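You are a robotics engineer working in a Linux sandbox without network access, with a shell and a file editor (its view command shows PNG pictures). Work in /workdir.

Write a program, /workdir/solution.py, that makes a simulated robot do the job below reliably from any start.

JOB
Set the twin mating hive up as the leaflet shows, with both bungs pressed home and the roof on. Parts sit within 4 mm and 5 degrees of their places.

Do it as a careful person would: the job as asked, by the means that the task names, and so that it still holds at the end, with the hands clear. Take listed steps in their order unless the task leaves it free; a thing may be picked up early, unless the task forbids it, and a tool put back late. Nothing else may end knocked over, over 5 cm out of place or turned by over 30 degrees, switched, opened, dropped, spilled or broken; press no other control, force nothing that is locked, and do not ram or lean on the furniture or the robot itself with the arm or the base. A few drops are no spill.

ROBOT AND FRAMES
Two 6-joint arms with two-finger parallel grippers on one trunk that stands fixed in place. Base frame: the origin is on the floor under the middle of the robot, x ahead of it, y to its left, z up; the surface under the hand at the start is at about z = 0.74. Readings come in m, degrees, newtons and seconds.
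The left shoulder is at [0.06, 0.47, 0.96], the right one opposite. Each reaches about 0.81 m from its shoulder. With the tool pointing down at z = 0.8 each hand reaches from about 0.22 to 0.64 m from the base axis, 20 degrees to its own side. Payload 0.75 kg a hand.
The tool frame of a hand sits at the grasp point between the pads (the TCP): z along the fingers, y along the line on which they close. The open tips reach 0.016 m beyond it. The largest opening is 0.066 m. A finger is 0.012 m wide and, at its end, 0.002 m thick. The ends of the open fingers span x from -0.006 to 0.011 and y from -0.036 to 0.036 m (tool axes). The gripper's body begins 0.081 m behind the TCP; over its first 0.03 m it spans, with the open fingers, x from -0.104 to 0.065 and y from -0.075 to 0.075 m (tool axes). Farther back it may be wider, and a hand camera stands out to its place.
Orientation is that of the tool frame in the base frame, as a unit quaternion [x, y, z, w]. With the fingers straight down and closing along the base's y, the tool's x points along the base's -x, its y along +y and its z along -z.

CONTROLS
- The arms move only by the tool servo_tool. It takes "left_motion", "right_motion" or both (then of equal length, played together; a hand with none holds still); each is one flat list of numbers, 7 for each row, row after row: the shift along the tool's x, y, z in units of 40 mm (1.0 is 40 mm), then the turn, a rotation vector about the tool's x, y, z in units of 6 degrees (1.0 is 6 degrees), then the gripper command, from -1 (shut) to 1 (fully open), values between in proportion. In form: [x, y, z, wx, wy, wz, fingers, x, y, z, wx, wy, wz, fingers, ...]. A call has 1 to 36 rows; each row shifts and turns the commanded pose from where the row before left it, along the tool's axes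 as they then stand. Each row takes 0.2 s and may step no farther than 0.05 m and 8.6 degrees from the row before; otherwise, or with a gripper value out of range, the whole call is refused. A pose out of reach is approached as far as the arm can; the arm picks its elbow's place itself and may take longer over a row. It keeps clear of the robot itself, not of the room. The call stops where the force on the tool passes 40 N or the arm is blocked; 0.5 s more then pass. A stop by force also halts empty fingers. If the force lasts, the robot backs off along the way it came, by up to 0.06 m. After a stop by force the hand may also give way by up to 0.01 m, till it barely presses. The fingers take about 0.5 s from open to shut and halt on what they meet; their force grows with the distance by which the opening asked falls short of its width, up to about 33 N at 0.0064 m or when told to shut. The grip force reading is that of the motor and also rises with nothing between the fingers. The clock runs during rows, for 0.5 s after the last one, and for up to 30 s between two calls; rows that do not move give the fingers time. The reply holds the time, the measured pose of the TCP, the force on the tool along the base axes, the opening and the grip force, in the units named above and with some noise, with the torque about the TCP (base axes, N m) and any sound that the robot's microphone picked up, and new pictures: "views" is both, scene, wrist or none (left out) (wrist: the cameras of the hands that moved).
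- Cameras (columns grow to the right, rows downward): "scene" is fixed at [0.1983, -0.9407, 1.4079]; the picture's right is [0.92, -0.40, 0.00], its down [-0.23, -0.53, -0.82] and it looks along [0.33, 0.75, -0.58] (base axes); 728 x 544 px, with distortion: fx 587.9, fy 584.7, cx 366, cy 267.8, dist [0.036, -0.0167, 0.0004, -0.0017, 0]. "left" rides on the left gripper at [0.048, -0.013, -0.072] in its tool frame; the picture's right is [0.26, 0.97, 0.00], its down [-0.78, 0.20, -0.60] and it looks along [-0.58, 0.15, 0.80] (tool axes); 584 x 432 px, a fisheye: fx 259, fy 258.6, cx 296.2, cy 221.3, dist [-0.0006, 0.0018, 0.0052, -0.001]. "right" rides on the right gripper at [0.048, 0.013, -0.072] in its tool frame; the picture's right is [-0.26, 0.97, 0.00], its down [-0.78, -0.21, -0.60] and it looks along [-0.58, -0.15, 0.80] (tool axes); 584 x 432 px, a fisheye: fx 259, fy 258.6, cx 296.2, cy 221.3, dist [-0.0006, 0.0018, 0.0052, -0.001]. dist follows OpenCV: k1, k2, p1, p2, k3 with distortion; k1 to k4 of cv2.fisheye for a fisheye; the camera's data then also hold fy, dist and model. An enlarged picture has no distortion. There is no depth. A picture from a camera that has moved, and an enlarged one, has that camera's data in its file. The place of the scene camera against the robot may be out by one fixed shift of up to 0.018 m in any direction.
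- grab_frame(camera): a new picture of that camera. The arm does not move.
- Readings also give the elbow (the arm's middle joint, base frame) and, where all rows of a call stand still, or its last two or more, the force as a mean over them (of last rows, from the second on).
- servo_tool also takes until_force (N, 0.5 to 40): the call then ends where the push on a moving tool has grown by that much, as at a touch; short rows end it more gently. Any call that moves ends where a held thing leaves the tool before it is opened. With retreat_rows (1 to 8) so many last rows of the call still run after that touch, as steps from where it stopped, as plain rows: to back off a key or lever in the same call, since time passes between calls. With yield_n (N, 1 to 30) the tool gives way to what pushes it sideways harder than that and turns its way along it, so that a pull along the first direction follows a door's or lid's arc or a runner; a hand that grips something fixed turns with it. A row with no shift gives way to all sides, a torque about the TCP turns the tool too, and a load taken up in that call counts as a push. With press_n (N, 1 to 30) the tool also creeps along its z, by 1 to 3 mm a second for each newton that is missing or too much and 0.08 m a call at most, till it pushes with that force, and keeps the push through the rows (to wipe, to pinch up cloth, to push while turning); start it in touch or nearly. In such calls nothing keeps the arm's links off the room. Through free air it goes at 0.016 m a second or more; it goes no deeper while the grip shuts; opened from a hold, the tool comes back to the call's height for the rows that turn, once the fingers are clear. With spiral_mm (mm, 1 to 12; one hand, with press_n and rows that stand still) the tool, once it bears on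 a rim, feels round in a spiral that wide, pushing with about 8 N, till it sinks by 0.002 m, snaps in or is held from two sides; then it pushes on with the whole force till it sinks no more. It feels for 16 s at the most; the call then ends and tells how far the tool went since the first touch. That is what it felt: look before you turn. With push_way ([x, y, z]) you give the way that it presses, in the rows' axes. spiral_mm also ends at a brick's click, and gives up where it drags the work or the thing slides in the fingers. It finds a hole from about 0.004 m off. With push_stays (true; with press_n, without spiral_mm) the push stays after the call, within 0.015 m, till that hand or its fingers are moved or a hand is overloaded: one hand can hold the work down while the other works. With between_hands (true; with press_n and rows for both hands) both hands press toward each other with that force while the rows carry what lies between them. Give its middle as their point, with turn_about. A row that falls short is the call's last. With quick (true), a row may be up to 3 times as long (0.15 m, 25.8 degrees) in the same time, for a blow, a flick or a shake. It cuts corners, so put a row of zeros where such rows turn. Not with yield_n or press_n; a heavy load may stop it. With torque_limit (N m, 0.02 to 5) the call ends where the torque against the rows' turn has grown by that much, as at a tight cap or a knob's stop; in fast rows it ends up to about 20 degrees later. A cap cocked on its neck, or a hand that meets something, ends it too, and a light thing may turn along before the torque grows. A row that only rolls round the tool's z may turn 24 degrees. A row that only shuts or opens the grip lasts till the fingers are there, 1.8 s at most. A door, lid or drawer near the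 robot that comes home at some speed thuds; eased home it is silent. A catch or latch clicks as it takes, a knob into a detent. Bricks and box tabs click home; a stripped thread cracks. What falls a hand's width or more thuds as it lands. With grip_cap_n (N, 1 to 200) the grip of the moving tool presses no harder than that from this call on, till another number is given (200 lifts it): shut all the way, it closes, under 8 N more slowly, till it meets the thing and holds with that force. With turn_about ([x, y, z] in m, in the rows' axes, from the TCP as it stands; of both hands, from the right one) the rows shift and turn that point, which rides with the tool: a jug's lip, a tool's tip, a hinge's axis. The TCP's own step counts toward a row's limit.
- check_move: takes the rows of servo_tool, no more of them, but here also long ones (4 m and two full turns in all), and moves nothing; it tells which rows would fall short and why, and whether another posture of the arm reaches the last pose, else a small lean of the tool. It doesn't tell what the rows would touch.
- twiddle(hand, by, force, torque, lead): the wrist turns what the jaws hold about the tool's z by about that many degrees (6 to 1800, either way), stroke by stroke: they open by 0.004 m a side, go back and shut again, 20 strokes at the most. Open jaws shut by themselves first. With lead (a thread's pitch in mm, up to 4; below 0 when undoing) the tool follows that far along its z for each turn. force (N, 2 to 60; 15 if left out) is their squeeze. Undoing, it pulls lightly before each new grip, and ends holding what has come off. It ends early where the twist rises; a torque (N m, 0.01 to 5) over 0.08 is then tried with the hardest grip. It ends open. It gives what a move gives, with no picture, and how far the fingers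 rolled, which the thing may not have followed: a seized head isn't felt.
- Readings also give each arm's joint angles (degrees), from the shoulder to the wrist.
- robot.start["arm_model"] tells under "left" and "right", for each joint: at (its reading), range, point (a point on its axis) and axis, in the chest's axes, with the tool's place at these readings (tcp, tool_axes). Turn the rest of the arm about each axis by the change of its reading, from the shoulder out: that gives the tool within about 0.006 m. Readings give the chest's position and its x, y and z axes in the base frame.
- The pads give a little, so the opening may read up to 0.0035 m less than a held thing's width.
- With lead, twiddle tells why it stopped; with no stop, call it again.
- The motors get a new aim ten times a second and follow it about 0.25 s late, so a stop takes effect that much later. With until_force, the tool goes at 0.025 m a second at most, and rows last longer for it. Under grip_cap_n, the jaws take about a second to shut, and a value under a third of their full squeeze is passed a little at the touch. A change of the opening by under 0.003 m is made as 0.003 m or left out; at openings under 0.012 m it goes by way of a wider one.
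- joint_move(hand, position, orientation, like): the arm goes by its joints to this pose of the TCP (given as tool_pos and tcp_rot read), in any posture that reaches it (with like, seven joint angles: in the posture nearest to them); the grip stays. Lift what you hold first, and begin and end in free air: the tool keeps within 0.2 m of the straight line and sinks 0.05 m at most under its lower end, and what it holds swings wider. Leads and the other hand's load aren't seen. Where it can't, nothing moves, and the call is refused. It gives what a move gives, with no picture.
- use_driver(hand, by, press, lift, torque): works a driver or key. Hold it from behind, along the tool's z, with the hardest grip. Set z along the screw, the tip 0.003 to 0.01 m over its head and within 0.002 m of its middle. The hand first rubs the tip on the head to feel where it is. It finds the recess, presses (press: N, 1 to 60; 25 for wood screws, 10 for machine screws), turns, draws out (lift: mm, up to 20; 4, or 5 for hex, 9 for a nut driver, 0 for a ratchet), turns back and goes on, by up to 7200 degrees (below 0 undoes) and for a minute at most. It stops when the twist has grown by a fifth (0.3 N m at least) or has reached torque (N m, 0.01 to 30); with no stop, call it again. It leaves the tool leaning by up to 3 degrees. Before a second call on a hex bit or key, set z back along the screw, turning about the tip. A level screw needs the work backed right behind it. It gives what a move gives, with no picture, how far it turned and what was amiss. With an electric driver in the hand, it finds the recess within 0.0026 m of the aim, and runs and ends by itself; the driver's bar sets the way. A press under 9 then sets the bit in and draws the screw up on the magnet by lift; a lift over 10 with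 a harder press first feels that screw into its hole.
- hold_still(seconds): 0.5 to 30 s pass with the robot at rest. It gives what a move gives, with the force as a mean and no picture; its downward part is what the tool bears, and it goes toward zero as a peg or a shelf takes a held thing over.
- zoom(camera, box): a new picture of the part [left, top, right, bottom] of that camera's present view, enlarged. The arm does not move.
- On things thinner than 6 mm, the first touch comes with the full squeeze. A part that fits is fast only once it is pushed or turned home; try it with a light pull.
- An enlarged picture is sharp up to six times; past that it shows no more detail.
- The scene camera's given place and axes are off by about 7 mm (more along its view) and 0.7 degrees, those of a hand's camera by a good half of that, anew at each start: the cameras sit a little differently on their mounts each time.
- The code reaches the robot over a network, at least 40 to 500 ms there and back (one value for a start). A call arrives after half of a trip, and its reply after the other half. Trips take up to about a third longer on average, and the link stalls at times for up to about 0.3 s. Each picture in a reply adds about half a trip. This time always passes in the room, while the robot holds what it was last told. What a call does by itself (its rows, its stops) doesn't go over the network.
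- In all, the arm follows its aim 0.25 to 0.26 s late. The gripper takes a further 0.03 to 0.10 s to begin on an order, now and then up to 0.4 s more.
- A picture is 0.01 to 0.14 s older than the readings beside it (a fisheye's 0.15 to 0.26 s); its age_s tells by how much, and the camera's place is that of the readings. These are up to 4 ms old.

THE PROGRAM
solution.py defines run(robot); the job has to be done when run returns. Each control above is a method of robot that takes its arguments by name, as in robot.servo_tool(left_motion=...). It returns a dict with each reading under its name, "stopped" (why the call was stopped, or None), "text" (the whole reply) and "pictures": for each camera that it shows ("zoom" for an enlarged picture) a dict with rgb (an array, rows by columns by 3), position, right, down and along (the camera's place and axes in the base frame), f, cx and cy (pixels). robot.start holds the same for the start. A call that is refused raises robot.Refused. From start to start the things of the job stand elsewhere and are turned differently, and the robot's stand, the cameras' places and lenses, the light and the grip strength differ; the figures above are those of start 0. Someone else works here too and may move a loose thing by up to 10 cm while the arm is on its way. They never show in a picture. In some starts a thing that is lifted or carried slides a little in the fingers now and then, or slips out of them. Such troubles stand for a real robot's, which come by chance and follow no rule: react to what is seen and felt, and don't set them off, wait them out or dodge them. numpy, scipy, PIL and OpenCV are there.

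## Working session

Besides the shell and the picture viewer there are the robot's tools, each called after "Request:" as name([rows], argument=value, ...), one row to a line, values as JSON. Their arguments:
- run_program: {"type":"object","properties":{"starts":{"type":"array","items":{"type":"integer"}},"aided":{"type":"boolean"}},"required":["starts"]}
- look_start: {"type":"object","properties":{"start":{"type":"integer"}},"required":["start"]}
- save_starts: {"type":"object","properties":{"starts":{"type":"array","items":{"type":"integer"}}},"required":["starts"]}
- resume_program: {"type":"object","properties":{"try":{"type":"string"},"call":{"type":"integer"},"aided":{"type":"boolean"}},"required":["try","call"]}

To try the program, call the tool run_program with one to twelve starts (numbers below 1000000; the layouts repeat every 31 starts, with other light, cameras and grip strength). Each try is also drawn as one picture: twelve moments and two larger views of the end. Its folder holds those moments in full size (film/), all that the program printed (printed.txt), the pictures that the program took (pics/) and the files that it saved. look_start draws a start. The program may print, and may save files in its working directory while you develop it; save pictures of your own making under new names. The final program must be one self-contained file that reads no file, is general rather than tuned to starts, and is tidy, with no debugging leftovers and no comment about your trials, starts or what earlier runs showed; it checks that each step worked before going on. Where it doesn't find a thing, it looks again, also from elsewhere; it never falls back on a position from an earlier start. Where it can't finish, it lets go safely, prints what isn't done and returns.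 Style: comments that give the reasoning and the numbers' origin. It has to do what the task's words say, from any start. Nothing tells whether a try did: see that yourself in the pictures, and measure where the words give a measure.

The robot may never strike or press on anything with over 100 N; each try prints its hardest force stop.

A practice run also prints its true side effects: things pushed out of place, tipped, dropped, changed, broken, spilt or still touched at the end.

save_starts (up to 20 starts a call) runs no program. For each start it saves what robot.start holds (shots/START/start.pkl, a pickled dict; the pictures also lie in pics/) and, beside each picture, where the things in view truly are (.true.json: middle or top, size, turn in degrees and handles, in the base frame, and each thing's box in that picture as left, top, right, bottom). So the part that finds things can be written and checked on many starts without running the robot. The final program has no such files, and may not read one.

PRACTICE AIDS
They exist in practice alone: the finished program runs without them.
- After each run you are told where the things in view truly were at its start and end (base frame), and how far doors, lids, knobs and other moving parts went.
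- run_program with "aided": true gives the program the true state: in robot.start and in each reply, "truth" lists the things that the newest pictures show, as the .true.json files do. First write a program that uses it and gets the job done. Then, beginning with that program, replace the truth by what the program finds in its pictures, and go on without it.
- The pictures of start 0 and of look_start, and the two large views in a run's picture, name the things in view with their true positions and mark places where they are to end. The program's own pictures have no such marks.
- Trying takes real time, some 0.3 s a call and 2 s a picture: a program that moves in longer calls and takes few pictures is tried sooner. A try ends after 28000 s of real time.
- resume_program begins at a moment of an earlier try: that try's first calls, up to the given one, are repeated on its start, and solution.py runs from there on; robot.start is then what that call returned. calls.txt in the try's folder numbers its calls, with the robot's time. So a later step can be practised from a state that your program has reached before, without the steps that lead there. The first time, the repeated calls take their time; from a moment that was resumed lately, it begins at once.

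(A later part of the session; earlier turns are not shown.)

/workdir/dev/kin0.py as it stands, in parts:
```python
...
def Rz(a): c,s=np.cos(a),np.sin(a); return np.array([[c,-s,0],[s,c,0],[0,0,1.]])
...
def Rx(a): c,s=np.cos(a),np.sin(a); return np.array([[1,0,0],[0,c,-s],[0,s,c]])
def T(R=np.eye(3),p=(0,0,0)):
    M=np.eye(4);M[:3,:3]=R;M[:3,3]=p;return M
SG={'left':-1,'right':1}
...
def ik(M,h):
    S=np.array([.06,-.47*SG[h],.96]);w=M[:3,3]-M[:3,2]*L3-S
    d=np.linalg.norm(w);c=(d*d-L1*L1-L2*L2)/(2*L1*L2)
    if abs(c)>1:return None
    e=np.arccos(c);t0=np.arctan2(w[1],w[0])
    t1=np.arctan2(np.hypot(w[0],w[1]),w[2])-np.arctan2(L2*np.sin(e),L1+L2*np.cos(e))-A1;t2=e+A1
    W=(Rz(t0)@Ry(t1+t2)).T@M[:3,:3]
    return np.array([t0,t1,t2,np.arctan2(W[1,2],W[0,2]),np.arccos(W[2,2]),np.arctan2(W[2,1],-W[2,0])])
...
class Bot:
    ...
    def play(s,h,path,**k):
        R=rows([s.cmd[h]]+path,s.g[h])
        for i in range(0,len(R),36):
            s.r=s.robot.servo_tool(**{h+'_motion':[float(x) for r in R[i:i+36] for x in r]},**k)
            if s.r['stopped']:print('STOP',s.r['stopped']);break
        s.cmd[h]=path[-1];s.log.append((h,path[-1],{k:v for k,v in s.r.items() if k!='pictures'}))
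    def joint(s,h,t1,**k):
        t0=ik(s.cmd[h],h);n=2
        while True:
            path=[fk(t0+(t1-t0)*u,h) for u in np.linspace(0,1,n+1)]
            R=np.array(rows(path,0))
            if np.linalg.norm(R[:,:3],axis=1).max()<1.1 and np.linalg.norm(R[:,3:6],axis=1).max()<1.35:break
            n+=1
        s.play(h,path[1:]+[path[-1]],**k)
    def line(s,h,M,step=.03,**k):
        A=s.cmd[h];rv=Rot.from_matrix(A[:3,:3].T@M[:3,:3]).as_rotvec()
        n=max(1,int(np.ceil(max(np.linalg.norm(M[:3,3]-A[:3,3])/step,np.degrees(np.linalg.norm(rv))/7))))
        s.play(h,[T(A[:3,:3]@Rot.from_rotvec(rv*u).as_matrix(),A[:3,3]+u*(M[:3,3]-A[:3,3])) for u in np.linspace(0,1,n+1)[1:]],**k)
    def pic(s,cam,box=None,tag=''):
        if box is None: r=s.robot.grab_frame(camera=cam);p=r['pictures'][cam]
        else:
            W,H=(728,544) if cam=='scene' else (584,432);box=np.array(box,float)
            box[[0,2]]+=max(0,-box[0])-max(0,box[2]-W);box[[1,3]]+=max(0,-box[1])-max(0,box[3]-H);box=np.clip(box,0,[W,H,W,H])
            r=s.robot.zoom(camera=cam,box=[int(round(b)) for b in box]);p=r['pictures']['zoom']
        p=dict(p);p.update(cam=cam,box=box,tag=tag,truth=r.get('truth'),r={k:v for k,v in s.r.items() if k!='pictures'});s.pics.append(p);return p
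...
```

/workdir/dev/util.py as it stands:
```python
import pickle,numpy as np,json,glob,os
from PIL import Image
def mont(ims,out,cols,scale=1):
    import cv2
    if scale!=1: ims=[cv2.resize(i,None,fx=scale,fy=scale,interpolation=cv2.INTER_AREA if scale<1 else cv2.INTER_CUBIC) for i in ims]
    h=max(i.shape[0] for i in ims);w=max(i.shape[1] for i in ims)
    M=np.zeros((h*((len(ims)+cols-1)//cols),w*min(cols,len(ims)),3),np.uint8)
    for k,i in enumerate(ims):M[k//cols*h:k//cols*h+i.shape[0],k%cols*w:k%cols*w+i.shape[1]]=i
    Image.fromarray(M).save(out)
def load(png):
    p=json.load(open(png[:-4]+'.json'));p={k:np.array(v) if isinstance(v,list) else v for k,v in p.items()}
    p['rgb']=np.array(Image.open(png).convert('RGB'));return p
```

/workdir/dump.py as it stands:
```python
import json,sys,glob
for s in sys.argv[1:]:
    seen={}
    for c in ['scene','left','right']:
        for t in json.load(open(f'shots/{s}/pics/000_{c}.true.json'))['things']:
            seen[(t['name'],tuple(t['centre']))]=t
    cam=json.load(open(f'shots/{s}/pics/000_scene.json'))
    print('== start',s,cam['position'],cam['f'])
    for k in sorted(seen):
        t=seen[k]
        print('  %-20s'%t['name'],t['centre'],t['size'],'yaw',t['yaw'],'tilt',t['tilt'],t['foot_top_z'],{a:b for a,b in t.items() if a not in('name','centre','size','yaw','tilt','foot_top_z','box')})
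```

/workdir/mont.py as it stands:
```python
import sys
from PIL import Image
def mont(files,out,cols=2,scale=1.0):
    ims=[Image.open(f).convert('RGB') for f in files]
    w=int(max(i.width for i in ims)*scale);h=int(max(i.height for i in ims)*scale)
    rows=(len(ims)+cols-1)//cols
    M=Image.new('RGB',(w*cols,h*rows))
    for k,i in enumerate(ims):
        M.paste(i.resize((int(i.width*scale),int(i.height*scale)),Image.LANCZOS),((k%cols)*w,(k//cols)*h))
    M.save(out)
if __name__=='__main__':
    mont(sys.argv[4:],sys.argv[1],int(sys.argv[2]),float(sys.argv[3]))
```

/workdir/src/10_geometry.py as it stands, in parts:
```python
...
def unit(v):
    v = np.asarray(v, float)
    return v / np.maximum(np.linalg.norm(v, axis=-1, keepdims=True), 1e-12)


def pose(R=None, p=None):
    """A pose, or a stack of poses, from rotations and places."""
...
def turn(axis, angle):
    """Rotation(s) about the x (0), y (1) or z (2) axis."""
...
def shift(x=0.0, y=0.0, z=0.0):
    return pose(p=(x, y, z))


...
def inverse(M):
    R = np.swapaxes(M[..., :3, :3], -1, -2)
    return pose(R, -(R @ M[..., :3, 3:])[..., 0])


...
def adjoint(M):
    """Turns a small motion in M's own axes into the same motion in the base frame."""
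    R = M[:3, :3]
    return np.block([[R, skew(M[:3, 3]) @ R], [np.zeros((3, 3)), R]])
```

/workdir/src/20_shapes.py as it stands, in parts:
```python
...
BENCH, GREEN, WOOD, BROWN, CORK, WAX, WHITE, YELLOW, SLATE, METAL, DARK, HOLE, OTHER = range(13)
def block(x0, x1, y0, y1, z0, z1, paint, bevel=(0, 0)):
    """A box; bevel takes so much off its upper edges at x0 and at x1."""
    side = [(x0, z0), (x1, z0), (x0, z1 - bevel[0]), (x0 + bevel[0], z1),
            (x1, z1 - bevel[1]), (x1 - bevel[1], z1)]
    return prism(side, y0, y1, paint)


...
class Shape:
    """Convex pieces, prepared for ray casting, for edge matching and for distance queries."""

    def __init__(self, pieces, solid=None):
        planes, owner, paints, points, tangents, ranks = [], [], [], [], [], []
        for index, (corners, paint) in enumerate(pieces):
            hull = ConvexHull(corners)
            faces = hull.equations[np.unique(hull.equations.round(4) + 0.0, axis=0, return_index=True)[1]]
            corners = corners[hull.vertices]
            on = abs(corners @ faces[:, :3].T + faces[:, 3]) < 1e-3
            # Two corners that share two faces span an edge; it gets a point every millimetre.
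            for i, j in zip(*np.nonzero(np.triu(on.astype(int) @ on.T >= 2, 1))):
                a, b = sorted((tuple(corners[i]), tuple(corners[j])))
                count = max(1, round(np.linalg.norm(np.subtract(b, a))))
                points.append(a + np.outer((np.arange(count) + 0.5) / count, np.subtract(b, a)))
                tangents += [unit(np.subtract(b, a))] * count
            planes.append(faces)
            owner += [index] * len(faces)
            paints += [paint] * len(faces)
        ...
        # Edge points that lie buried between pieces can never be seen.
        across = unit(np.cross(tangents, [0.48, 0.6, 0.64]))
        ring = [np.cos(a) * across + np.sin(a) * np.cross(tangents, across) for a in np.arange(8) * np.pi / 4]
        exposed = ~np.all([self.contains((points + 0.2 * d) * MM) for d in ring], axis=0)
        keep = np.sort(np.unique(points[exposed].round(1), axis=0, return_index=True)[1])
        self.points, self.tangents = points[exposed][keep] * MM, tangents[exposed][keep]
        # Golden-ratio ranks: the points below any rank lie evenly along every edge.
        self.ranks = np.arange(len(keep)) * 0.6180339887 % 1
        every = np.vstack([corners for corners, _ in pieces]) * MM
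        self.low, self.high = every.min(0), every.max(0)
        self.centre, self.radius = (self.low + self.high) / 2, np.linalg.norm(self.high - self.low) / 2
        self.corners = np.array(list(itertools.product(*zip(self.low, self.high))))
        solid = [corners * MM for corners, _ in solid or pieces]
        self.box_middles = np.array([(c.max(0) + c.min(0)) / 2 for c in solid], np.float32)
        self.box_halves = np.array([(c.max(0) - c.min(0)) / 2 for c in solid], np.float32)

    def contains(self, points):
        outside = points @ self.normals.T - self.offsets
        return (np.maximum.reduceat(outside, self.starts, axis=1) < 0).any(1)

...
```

View /workdir/v/a.png

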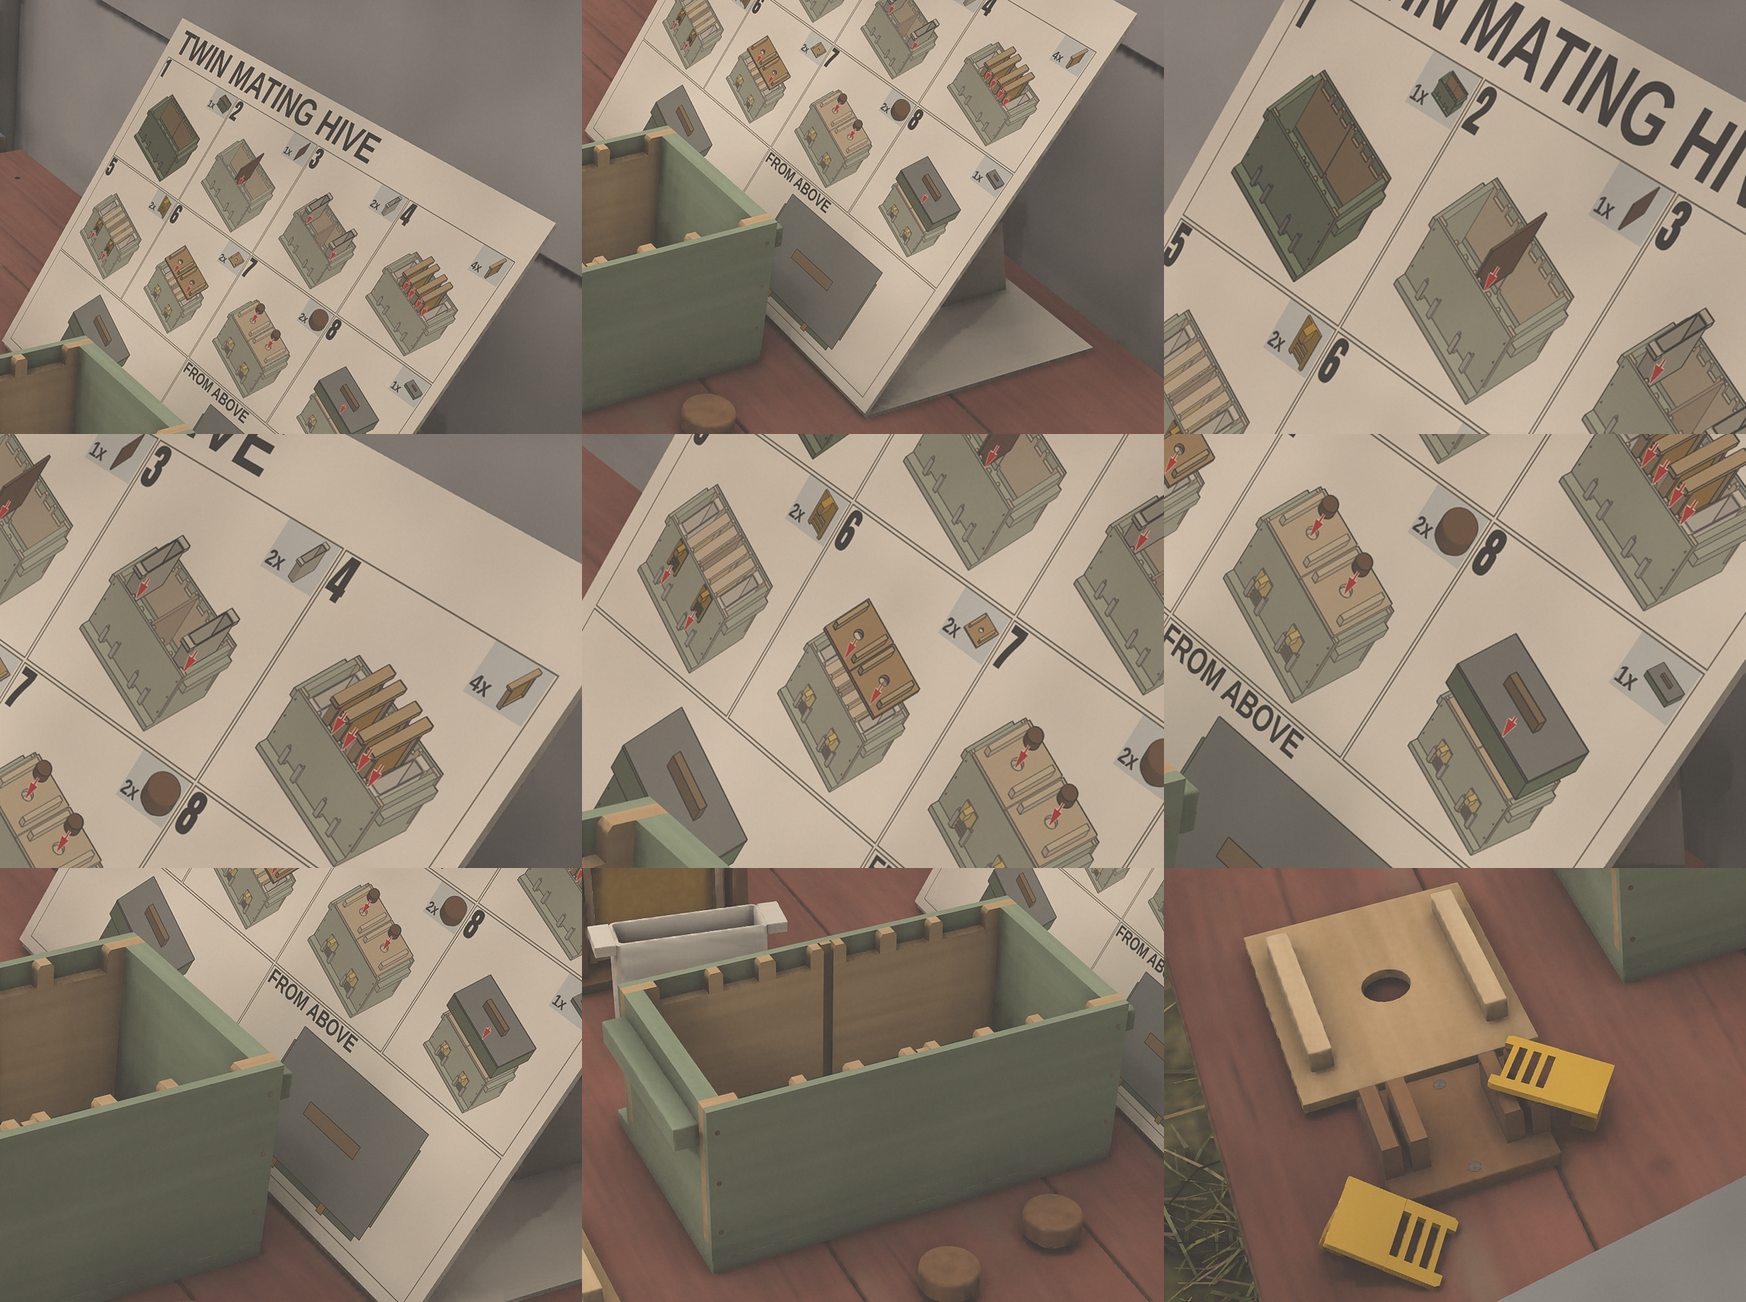

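```bash
cd /workdir && cat > solution.py <<'EOF'
import sys;sys.path.insert(0,'/workdir/dev')
from kin0 import *
np.set_printoptions(precision=3,suppress=True)
def hive(b):
    p=b.pic('scene');t=[t for t in p['truth'] if t['name']=='twin mating hive'][0]
    R=Rz(np.radians(t['yaw']));c=np.array(t['centre'])+R@[0,.01,0];c[2]=.74
    print('  hive',c,t['yaw'],t['tilt'],t['foot_top_z']);return T(R,c)
def run(robot):
    b=Bot(robot)
    park={h:np.radians([-70*SG[h],-20,110,0,70,0]) for h in SG}
    for h in SG: b.joint(h,park[h])
    H=hive(b);h='right'
    # right end wall, closing along hive x, tilted about it
    R=np.array([[0,1,0],[1,0,0],[0,0,-1.]])@np.eye(3)
    R=np.array([[0,-1,0],[-1,0,0],[0,0,-1.]])
    G=T(Rx(np.radians(25))@R,[.128,0,.118])
    M=H@G;print(M)
    up=M.copy();up[2,3]+=.06
    b.g[h]=0.3
    b.joint(h,ik(up,h));b.line(h,M);b.line(h,M)
    def st(n):r=b.r;print(n,r[h+'_tool_pos'],r[h+'_wrist_force'],r[h+'_wrist_torque'],r[h+'_grip_width'],r['stopped'])
    st('at');b.pic(h)
    b.g[h]=-1;b.play(h,[M]*4);st('shut');b.pic(h)
    H0=H
    # turn the hive about its centre, as if held rigidly
    for a in (10,20,30,40):
        H1=H0@T(Rz(np.radians(a)));b.line(h,H1@G,step=.006);st(a);hive(b)
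    b.pic(h)
    for d in (.03,.06):
        H2=H1@T(p=[d,0,0]);b.line(h,H2@G,step=.006);st(d);hive(b)
    M=H2@G
    up=M.copy();up[2,3]+=.03;b.line(h,up,step=.005);b.play(h,[up]*3);st('lift');hive(b)
    b.line(h,M,step=.005)
    b.g[h]=.3;b.play(h,[M]*4);up[2,3]+=.05;b.line(h,up);b.joint(h,park[h]);hive(b)
EOF
python - <<'EOF'
import sys;sys.path.insert(0,'/workdir')
from mont import mont
mont([f'/workdir/shots/{i}/pics/000_scene.png' for i in range(20)],'/workdir/v/a.png',5,0.5)
EOF
for s in $(seq 0 19); do python dump.py $s | grep "twin" | sed "s/^/$s/" | cut -c1-100; done
```

```text
0  twin mating hive     [0.577, -0.148, 0.797] [0.298, 0.164, 0.115] yaw -179.0 tilt 0 [0.74, 0.855]
1  twin mating hive     [0.493, -0.088, 0.797] [0.298, 0.164, 0.115] yaw -90.0 tilt 0 [0.74, 0.855] 
2  twin mating hive     [0.574, -0.093, 0.797] [0.298, 0.164, 0.115] yaw -95.0 tilt 0 [0.74, 0.855] 
3  twin mating hive     [0.621, 0.052, 0.797] [0.298, 0.164, 0.115] yaw -76.0 tilt 0 [0.74, 0.855] {
4  twin mating hive     [0.564, 0.088, 0.797] [0.298, 0.164, 0.115] yaw -107.0 tilt 0 [0.74, 0.855] 
5  twin mating hive     [0.55, 0.006, 0.797] [0.298, 0.164, 0.115] yaw -90.0 tilt 0 [0.74, 0.855] {}
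6  twin mating hive     [0.498, 0.001, 0.797] [0.298, 0.164, 0.115] yaw -91.0 tilt 0 [0.74, 0.855] {
7  twin mating hive     [0.56, -0.05, 0.797] [0.298, 0.164, 0.115] yaw -90.0 tilt 0 [0.74, 0.855] {}
8  twin mating hive     [0.505, 0.013, 0.797] [0.298, 0.164, 0.115] yaw -89.0 tilt 0 [0.74, 0.855] {
9  twin mating hive     [0.611, 0.045, 0.797] [0.298, 0.164, 0.115] yaw 85.0 tilt 0 [0.74, 0.855] {}
10  twin mating hive     [0.555, 0.061, 0.797] [0.298, 0.164, 0.115] yaw -91.0 tilt 0 [0.74, 0.855] 
11  twin mating hive     [0.565, 0.0, 0.797] [0.298, 0.164, 0.115] yaw -179.0 tilt 0 [0.74, 0.855] {
12  twin mating hive     [0.507, -0.05, 0.797] [0.298, 0.164, 0.115] yaw -91.0 tilt 0 [0.74, 0.855] 
13  twin mating hive     [0.516, 0.002, 0.797] [0.298, 0.164, 0.115] yaw -89.0 tilt 0 [0.74, 0.855] 
14  twin mating hive     [0.559, 0.079, 0.797] [0.298, 0.164, 0.115] yaw -62.0 tilt 0 [0.74, 0.855] 
15  twin mating hive     [0.63, -0.05, 0.797] [0.298, 0.164, 0.115] yaw 97.0 tilt 0 [0.74, 0.855] {}
16  twin mating hive     [0.619, -0.074, 0.797] [0.298, 0.164, 0.115] yaw 8.0 tilt 0 [0.74, 0.855] {
17  twin mating hive     [0.551, 0.014, 0.797] [0.298, 0.164, 0.115] yaw -93.0 tilt 0 [0.74, 0.855] 
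18  twin mating hive     [0.617, 0.132, 0.797] [0.298, 0.164, 0.115] yaw 176.0 tilt 0 [0.74, 0.855] 
19  twin mating hive     [0.651, -0.155, 0.797] [0.298, 0.164, 0.115] yaw -104.0 tilt 0 [0.74, 0.855
```

View /workdir/v/a.png

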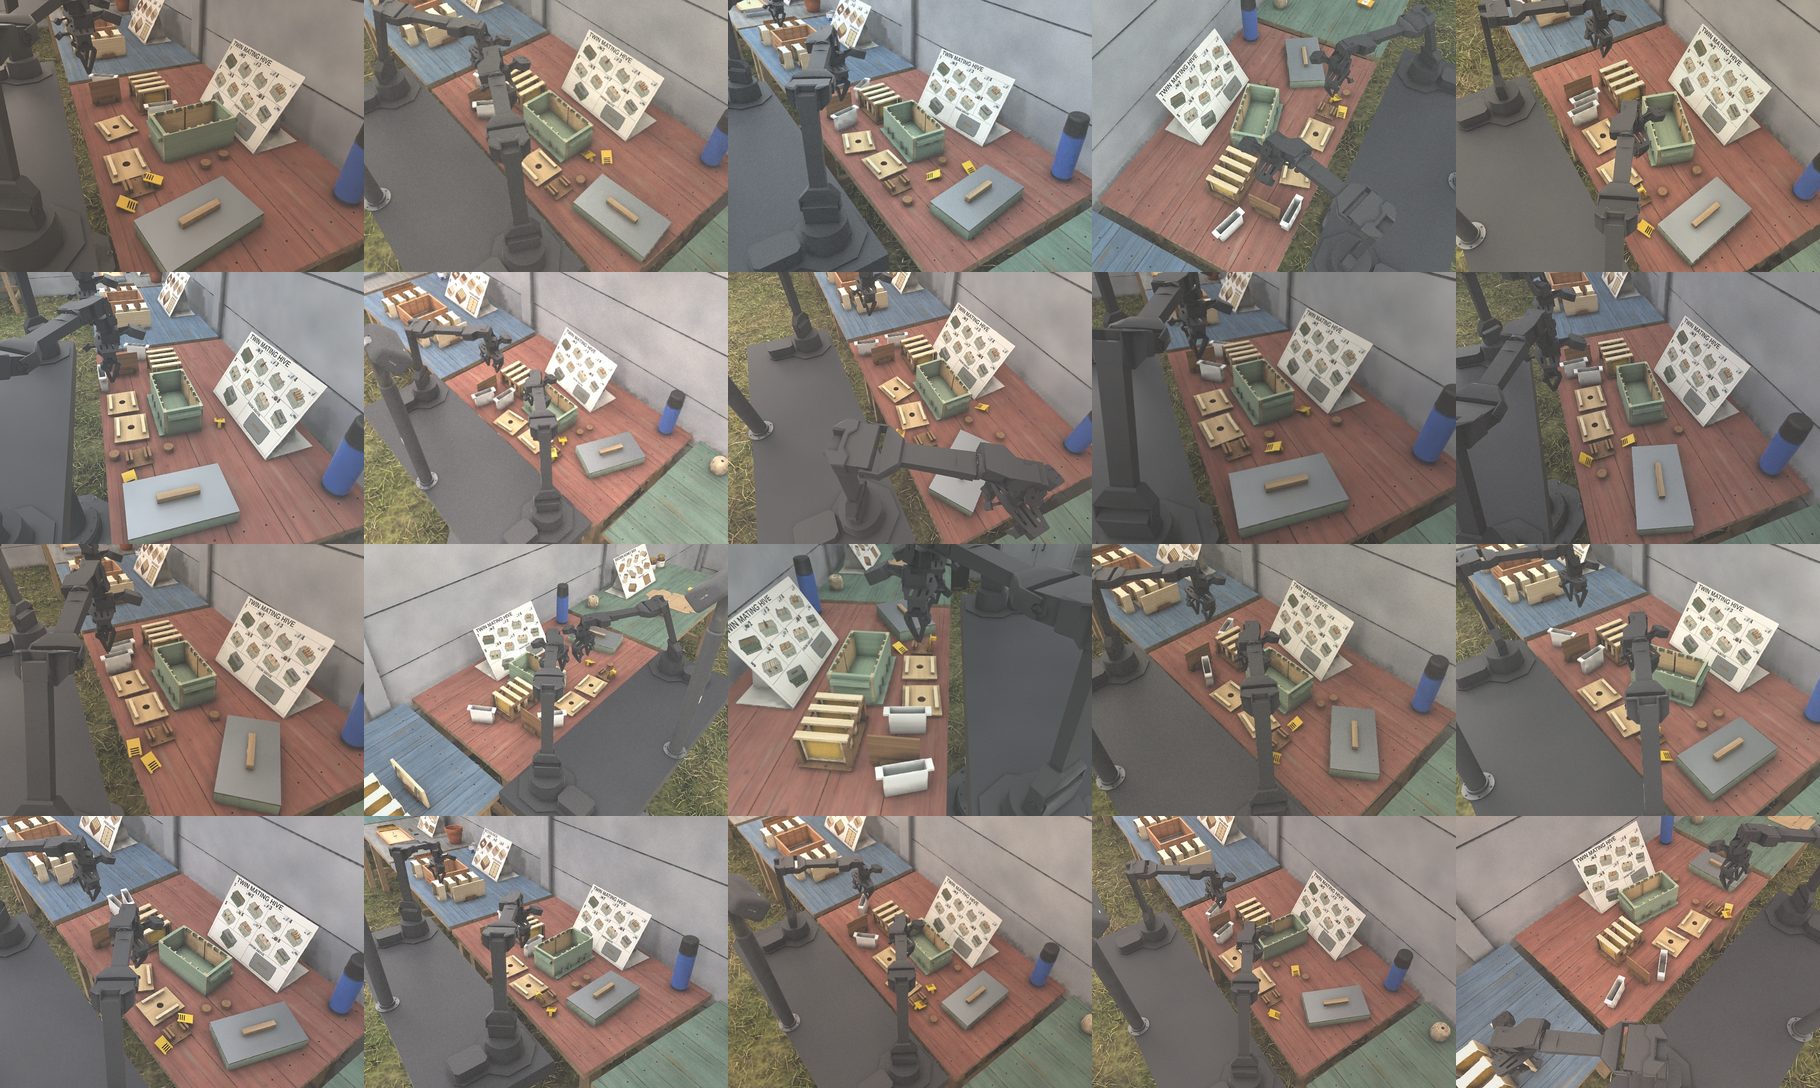

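Request:
run_program(starts=[1], aided=true)

```text
start 1: the program ran to its end; ended at 50 s after 30 calls; force stops 0; side effects: none; picture: runs/008_start1/film.png
truly, at the start (base frame, m): twin mating hive middle [0.493, -0.088, 0.797], turned -90.0 degrees; divider middle [0.355, 0.252, 0.8], turned 0.0 degrees; mini frame middle [0.53, 0.257, 0.799], turned 0.0 degrees; mini frame middle [0.53, 0.209, 0.799], turned 0.0 degrees; mini frame middle [0.53, 0.161, 0.799], turned 0.0 degrees; mini frame middle [0.53, 0.113, 0.799], turned 0.0 degrees; mini feeder middle [0.456, 0.392, 0.78], turned -158.0 degrees; queen guard slide middle [0.519, -0.266, 0.744], turned -12.0 degrees; inner cover middle [0.308, -0.001, 0.752], turned 174.0 degrees; mini feeder middle [0.342, 0.178, 0.78], turned -32.0 degrees; queen guard slide middle [0.571, -0.315, 0.744], turned 144.0 degrees; inner cover middle [0.332, -0.182, 0.752], turned 0.0 degrees; mating hive roof middle [0.417, -0.534, 0.775], turned -82.0 degrees; cork bung middle [0.415, -0.334, 0.749], turned -167.0 degrees
truly, at the end (base frame, m): twin mating hive middle [0.546, -0.124, 0.797], turned -82.0 degrees; divider middle [0.355, 0.252, 0.8], turned 0.0 degrees; mini frame middle [0.53, 0.257, 0.799], turned 0.0 degrees; mini frame middle [0.53, 0.209, 0.799], turned 0.0 degrees; mini frame middle [0.53, 0.161, 0.799], turned 0.0 degrees; mini frame middle [0.53, 0.113, 0.799], turned 0.0 degrees; mini feeder middle [0.456, 0.392, 0.78], turned -158.0 degrees; queen guard slide middle [0.528, -0.297, 0.744], turned -20.0 degrees; inner cover middle [0.308, -0.001, 0.752], turned 174.0 degrees; mini feeder middle [0.342, 0.178, 0.78], turned -32.0 degrees; queen guard slide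 middle [0.571, -0.315, 0.744], turned 144.0 degrees; inner cover middle [0.332, -0.182, 0.752], turned 0.0 degrees; mating hive roof middle [0.417, -0.534, 0.775], turned -82.0 degrees; cork bung middle [0.415, -0.334, 0.749], turned -167.0 degrees; comb section middle [0.319, 0.922, 0.794], turned -89.0 degrees; comb section middle [0.401, 0.922, 0.794], turned -90.0 degrees
  hive [ 0.503 -0.088  0.74 ] -90.0 0 [0.74, 0.855]
[[-0.906 -0.     0.423  0.503]
 [-0.     1.     0.    -0.216]
 [-0.423  0.    -0.906  0.858]
 [ 0.     0.     0.     1.   ]]
at [0.5053, -0.2108, 0.87] [-2.9, -2.2, 11.5] [-0.37, 0.19, -0.14] 0.0433 None
shut [0.5106, -0.2207, 0.8696] [-1.1, -2.9, 11.8] [-0.11, 0.09, -0.06] 0.0 None
10 [0.5194, -0.2078, 0.8592] [-5.7, -1.8, 3.3] [-0.09, 0.13, -0.04] 0.0 None
  hive [ 0.508 -0.079  0.74 ] -89.0 0 [0.74, 0.855]
20 [0.541, -0.2034, 0.8576] [-4.5, -1.9, 1.7] [-0.09, 0.03, -0.01] 0.0 None
  hive [ 0.508 -0.08   0.74 ] -88.0 0 [0.74, 0.855]
30 [0.5643, -0.1964, 0.8578] [-4.8, -2.1, 0.5] [0.03, -0.15, 0.0] 0.0 None
  hive [ 0.508 -0.08   0.74 ] -88.0 0 [0.74, 0.855]
40 [0.582, -0.1833, 0.8585] [-8.8, -4.0, 2.4] [0.01, -0.07, -0.01] 0.0 None
  hive [ 0.514 -0.079  0.74 ] -87.0 0 [0.74, 0.855]
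0.03 [0.5949, -0.1918, 0.8587] [-8.5, -0.8, 2.5] [0.01, -0.15, -0.04] 0.0 None
  hive [ 0.522 -0.083  0.74 ] -84.0 0 [0.74, 0.855]
0.06 [0.6151, -0.2109, 0.8597] [-9.7, 1.0, 2.9] [0.01, -0.13, -0.02] 0.0 None
  hive [ 0.54  -0.104  0.74 ] -83.0 0 [0.74, 0.855]
lift [0.6148, -0.2203, 0.8663] [-1.2, 2.4, -3.8] [0.05, -0.12, 0.01] 0.0 None
  hive [ 0.542 -0.108  0.74 ] -83.0 0 [0.74, 0.855]
  hive [ 0.556 -0.123  0.74 ] -82.0 0 [0.74, 0.855]
```

View /workdir/runs/008_start1/film.png

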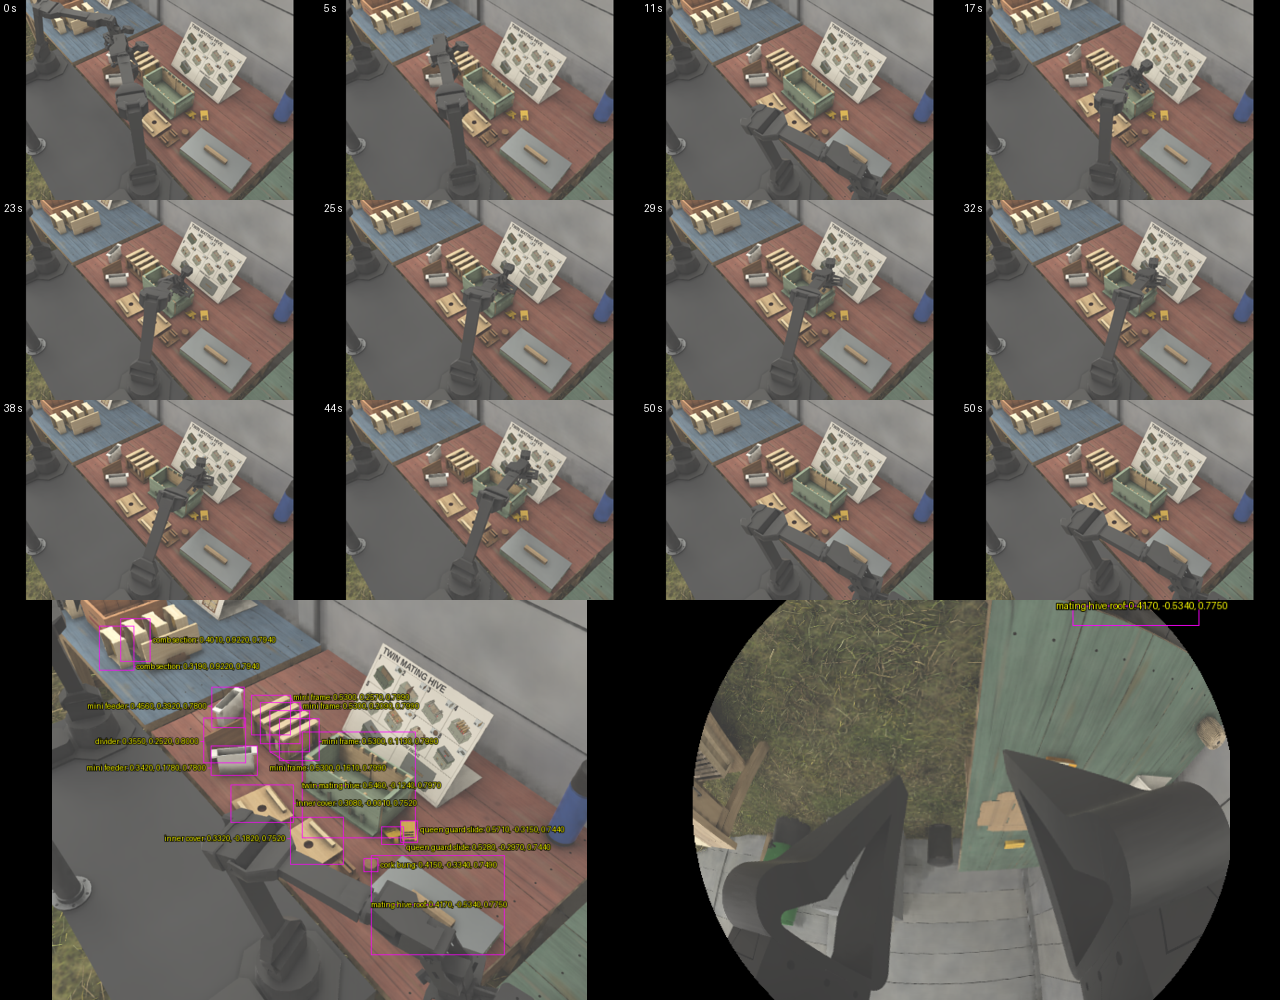

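```bash
cd /workdir/dev
python - <<'EOF'
from util import *
L,P=pickle.load(open('../runs/007_start8/data.pkl','rb'))
hs=[p['rgb'] for p in P if p['tag']=='hand']
fs=[p for p in P if p['tag']=='finger']
for p in fs:print(p['box'],p['f'],p['cx'],p['cy'],p['rgb'].shape,[k for k in p if k not in('rgb','truth','r')] if p is fs[0] else '')
mont(hs+[fs[1]['rgb'][:544],fs[7]['rgb'][:544],fs[9]['rgb'][:544]],'../v/a.png',3,.8)
EOF
```

```text
[196. 141. 396. 301.] 693.6 292.5 292.7 (584, 584, 3) ['position', 'right', 'down', 'along', 'f', 'cx', 'cy', 'age_s', 'cam', 'box', 'tag']
[  0.   0. 584. 432.] 136.1 291.8 291.8 (584, 584, 3) 
[196. 141. 396. 301.] 693.6 292.5 292.7 (584, 584, 3) 
[  0.   0. 584. 432.] 136.1 291.8 291.8 (584, 584, 3) 
[196. 141. 396. 301.] 693.6 292.5 292.7 (584, 584, 3) 
[  0.   0. 584. 432.] 136.1 291.8 291.8 (584, 584, 3) 
[196. 141. 396. 301.] 693.6 292.5 292.7 (584, 584, 3) 
[  0.   0. 584. 432.] 136.1 291.8 291.8 (584, 584, 3) 
[196. 141. 396. 301.] 693.6 292.5 292.7 (584, 584, 3) 
[  0.   0. 584. 432.] 136.1 291.8 291.8 (584, 584, 3) 
[196. 141. 396. 301.] 693.6 292.5 292.7 (584, 584, 3) 
[  0.   0. 584. 432.] 136.1 291.8 291.8 (584, 584, 3) 
```

View /workdir/v/a.png

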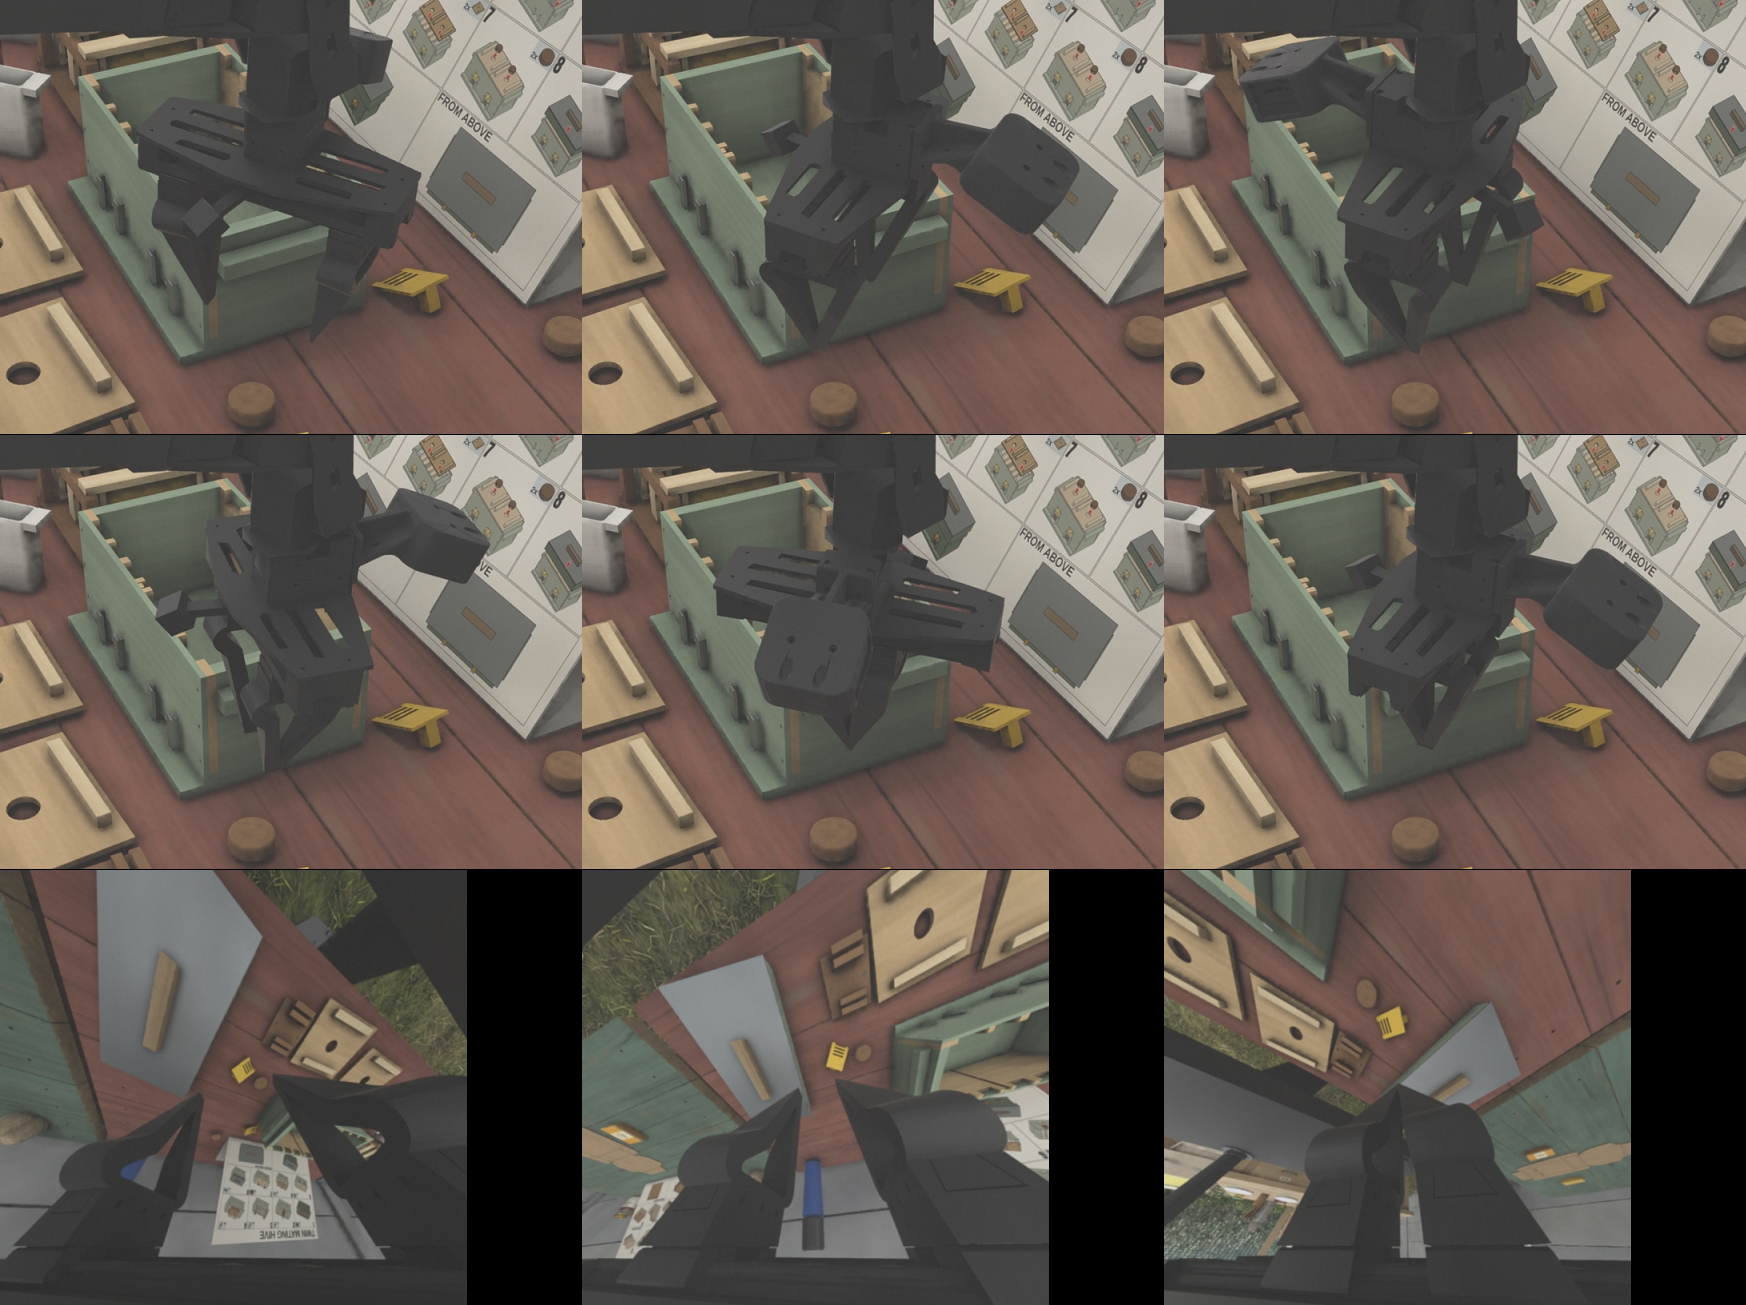

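```bash
cd /workdir && cat > src/30_arms.py <<'EOF'


# ---------------------------------------------------------------------------------------------
# The arms.  Lengths and ranges are those of robot.start["arm_model"]; the six angles here are
# waist, shoulder, elbow, forearm roll, wrist bend and wrist roll, with the same signs on both
# sides.  The hand's sizes come from its description and from its outline in the pictures.
# ---------------------------------------------------------------------------------------------

HANDS = ("left", "right")
SIDE = {"left": -1, "right": 1}
OTHER_HAND = {"left": "right", "right": "left"}
UPPER_ARM, FOREARM, HAND_LENGTH = np.array([0.05955, 0, 0.3]), 0.3, 0.1997
JOINT_AXES = (2, 1, 1, 2, 1, 2)
# The elbow stays clear of the stretched arm and the wrist clear of the straight one: at both the
# robot cannot follow small steps.
LOWEST, HIGHEST = np.radians([-150, -95, 30, -165, 10, -168]), np.radians([150, 66, 165, 165, 120, 168])
FULL_OPENING = 0.066
PINCH = np.array([4.6, 0, 12.0]) * MM       # the middle of the fingertips' pads, in the tool frame


def shoulder(hand):
    return np.array([0.06, -0.47 * SIDE[hand], 0.96])


def links(angles, hand):
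    """The frames behind each of the six joints and, last, the tool's."""
    angles = np.asarray(angles, float)
    steps = (shoulder(hand), np.zeros(3), UPPER_ARM, FOREARM * UP, np.zeros(3), np.zeros(3))
    frames, M = [], np.eye(4)
    for joint, step in enumerate(steps):
        M = M @ pose(turn(JOINT_AXES[joint], angles[..., joint]), step)
        frames.append(M)
    return frames + [M @ shift(z=HAND_LENGTH)]


def forward(angles, hand):
    return links(angles, hand)[-1]


def solve(tool, hand):
    """Joint angles for tool poses: elbow up, wrist bent downwards.  Too far a pose gives a straight arm."""
    wrist = tool[..., :3, 3] - tool[..., :3, 2] * HAND_LENGTH - shoulder(hand)
    upper, crook = np.linalg.norm(UPPER_ARM), np.arctan2(UPPER_ARM[0], UPPER_ARM[2])
    bend = np.arccos(np.clip(((wrist ** 2).sum(-1) - upper ** 2 - FOREARM ** 2) / (2 * upper * FOREARM), -1, 1))
    waist = np.arctan2(wrist[..., 1], wrist[..., 0])
    lean = (np.arctan2(np.hypot(wrist[..., 0], wrist[..., 1]), wrist[..., 2])
            - np.arctan2(FOREARM * np.sin(bend), upper + FOREARM * np.cos(bend)) - crook)
    W = np.swapaxes(turn(2, waist) @ turn(1, lean + bend + crook), -1, -2) @ tool[..., :3, :3]
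    return np.stack([waist, lean, bend + crook, np.arctan2(W[..., 1, 2], W[..., 0, 2]),
                     np.arccos(np.clip(W[..., 2, 2], -1, 1)), np.arctan2(W[..., 2, 1], -W[..., 2, 0])], -1)


def jacobian(angles, hand):
    """The tool's small motion, in its own axes, for a small turn of each joint."""
    frames = links(angles, hand)
    back = inverse(frames[-1])
    return np.stack([adjoint(back @ M)[:, 3 + axis] for M, axis in zip(frames, JOINT_AXES)], 1)


def make_robot_shapes():
    """A finger has y = 0 at its pad and grows outwards.  Only its three measured outlines are matched."""
    a, b, c, e = np.array([(9.69, 0.25, 15.52), (-0.37, -0.11, 14.68), (-19.62, 5.12, -40), (15.5, 14.61, -15)])
    blade = [(np.array([a, b, c, e, (9, 2, 14), (-0.4, 2, 14), (-19.6, 25, -40), (17, 6, -40), (17, 25, -40)]), DARK)]
    knuckle = block(-20, 19, 6, 36, -75, -24, DARK)
    shapes = {}
    for side in (-1, 1):
        flip = np.array([1, side, 1])
        outlines = [(p * flip, (p + (q - p) * share) * flip) for p, q, share in ((a, b, 1), (b, c, 0.7), (a, e, 0.8))]
        shapes[side] = Shape([(corners * flip, paint) for corners, paint in blade + knuckle], edges=outlines)
    shapes["palm"] = Shape(block(-35, 35, -77, 77, -105, -75, DARK) + block(-106, -30, -25, 25, -140, -81, DARK)
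                           + block(-38, 38, -38, 38, -235, -105, DARK), edges=[])
    shapes["forearm"] = Shape(block(-28, 28, -40, 40, -320, 10, DARK), edges=[])
    shapes["upper arm"] = Shape(block(-28, 28, -45, 45, 0, 325, DARK) + block(28, 80, -45, 45, 270, 325, DARK)
                                + block(-60, 60, -65, 65, -60, 50, DARK), edges=[])
    return shapes
EOF
python - <<'EOF'
import re
s=open('/workdir/src/20_shapes.py').read()
s=s.replace('''    def __init__(self, pieces, solid=None):
        planes, owner, paints, points, tangents, ranks = [], [], [], [], [], []
''','''    def __init__(self, pieces, solid=None, edges=None):
        planes, owner, paints, spans = [], [], [], []
''')
old=s[s.index("            # Two corners that share"):s.index("        every = np.vstack")]
new='''            # Two corners that share two faces span an edge.
            spans += [sorted((tuple(corners[i]), tuple(corners[j])))
                      for i, j in zip(*np.nonzero(np.triu(on.astype(int) @ on.T >= 2, 1)))]
            planes.append(faces)
            owner += [index] * len(faces)
            paints += [paint] * len(faces)
        planes = np.vstack(planes)
        self.normals, self.offsets = planes[:, :3], -planes[:, 3] * MM
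        self.owner, self.paints = np.array(owner), np.array(paints)
        self.starts = np.flatnonzero(np.diff(self.owner, prepend=-1))

        # Every edge gets a point each millimetre; those buried between pieces can never be seen.
        points, tangents = [np.zeros((0, 3))], [np.zeros((0, 3))]
        for a, b in np.array(spans if edges is None else edges):
            count = max(1, round(np.linalg.norm(b - a)))
            points.append(a + np.outer((np.arange(count) + 0.5) / count, b - a))
            tangents.append(np.tile(unit(b - a), (count, 1)))
        points, tangents = np.vstack(points), np.vstack(tangents)
        across = unit(np.cross(tangents, [0.48, 0.6, 0.64]))
        ring = [np.cos(a) * across + np.sin(a) * np.cross(tangents, across) for a in np.arange(8) * np.pi / 4]
        exposed = ~np.all([self.contains((points + 0.2 * d) * MM) for d in ring], axis=0)
        keep = np.sort(np.unique(points[exposed].round(1), axis=0, return_index=True)[1])
        self.points, self.tangents = points[exposed][keep] * MM, tangents[exposed][keep]
        # Golden-ratio ranks: the points below any rank lie evenly along every edge.
        self.ranks = np.arange(len(keep)) * 0.6180339887 % 1

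'''
s=s.replace(old,new)
open('/workdir/src/20_shapes.py','w').write(s)
EOF
cd dev && python - <<'EOF'
from util import *
L,P=pickle.load(open('../runs/006_start12/data.pkl','rb'))
for p in P[:3]+P[13:16]+P[24:27]:print(p['cam'],p['tag'],p['box'],p['f'],p['cx'],p['cy'],p['along'],p['rgb'].shape)
r=pickle.load(open('../shots/0/start.pkl','rb'));print(r.keys());print(r['arm_model']['right'])
print(r['pictures']['scene'].keys())
EOF
```

```text
scene  None 606.0 366.0 267.8 [ 0.0926 -0.7804 -0.6184] (544, 728, 3)
scene twin mating hive [134.56704457 142.58376453 414.01011382 352.16606647] 1567.0 598.5 324.0 [ 0.0926 -0.7804 -0.6184] (543, 728, 3)
scene divider [238.6058757  355.14269162 416.139855   488.2931761 ] 2474.6 520.3 -357.1 [ 0.0926 -0.7804 -0.6184] (543, 728, 3)
left hive [126.  20. 466. 360.] 283.1 292.4 364.0 [ 0.4974 -0.2896 -0.8179] (584, 584, 3)
left hive [126.  20. 466. 360.] 283.1 292.4 364.0 [ 0.4457 -0.4388 -0.7802] (584, 584, 3)
left hive [126.  20. 466. 360.] 283.1 292.4 364.0 [ 0.3449 -0.6006 -0.7213] (584, 584, 3)
right hive [126.  20. 466. 360.] 283.1 292.4 364.0 [ 0.4973  0.2897 -0.8177] (584, 584, 3)
right hive [126.  20. 466. 360.] 283.1 292.4 364.0 [ 0.4465  0.4449 -0.7764] (584, 584, 3)
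right hive [126.  20. 466. 360.] 283.1 292.4 364.0 [ 0.5608  0.1193 -0.8193] (584, 584, 3)
dict_keys(['stopped', 'text', 't', 'left_tool_pos', 'left_tcp_rot', 'left_wrist_force', 'left_wrist_torque', 'left_grip_width', 'left_gripper_force', 'left_joint angles', 'left_elbow', 'right_tool_pos', 'right_tcp_rot', 'right_wrist_force', 'right_wrist_torque', 'right_grip_width', 'right_gripper_force', 'right_joint angles', 'right_elbow', 'chest position', 'chest axes', 'pictures', 'arm_model'])
{'at': [60.14, 12.39, 0.0, 71.18, 0.16, 97.31, 59.83], 'range': [[-175.0, 175.0], [-104.0, 70.0], [0.0, 0.0], [2.0, 178.0], [-175.0, 175.0], [-105.0, 126.0], [-175.0, 175.0]], 'point': [[0.06, -0.47, -0.048], [0.06, -0.47, 0.0], [0.06, -0.47, 0.0], [0.121, -0.3637, 0.2802], [0.22, -0.1914, 0.3026], [0.2694, -0.1052, 0.3139], [0.2684, -0.1065, 0.2091]], 'axis': [[0.0, 0.0, 1.0], [-0.8672, 0.4979, 0.0], [0.0, 0.0, 0.0], [-0.8672, 0.4979, 0.0], [0.4948, 0.8618, 0.112], [-0.8674, 0.4976, 0.0028], [-0.0101, -0.0119, -0.9999]], 'slides': [False, False, False, False, False, False, False], 'tcp': [0.2675, -0.1076, 0.1141], 'tool_axes': [[-0.9999, -0.0048, 0.0093], [-0.0049, 0.9999, -0.0119], [-0.0093, -0.0119, -0.9999]]}
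dict_keys(['position', 'right', 'down', 'along', 'f', 'cx', 'cy', 'fy', 'dist', 'model', 'age_s', 'rgb'])
```

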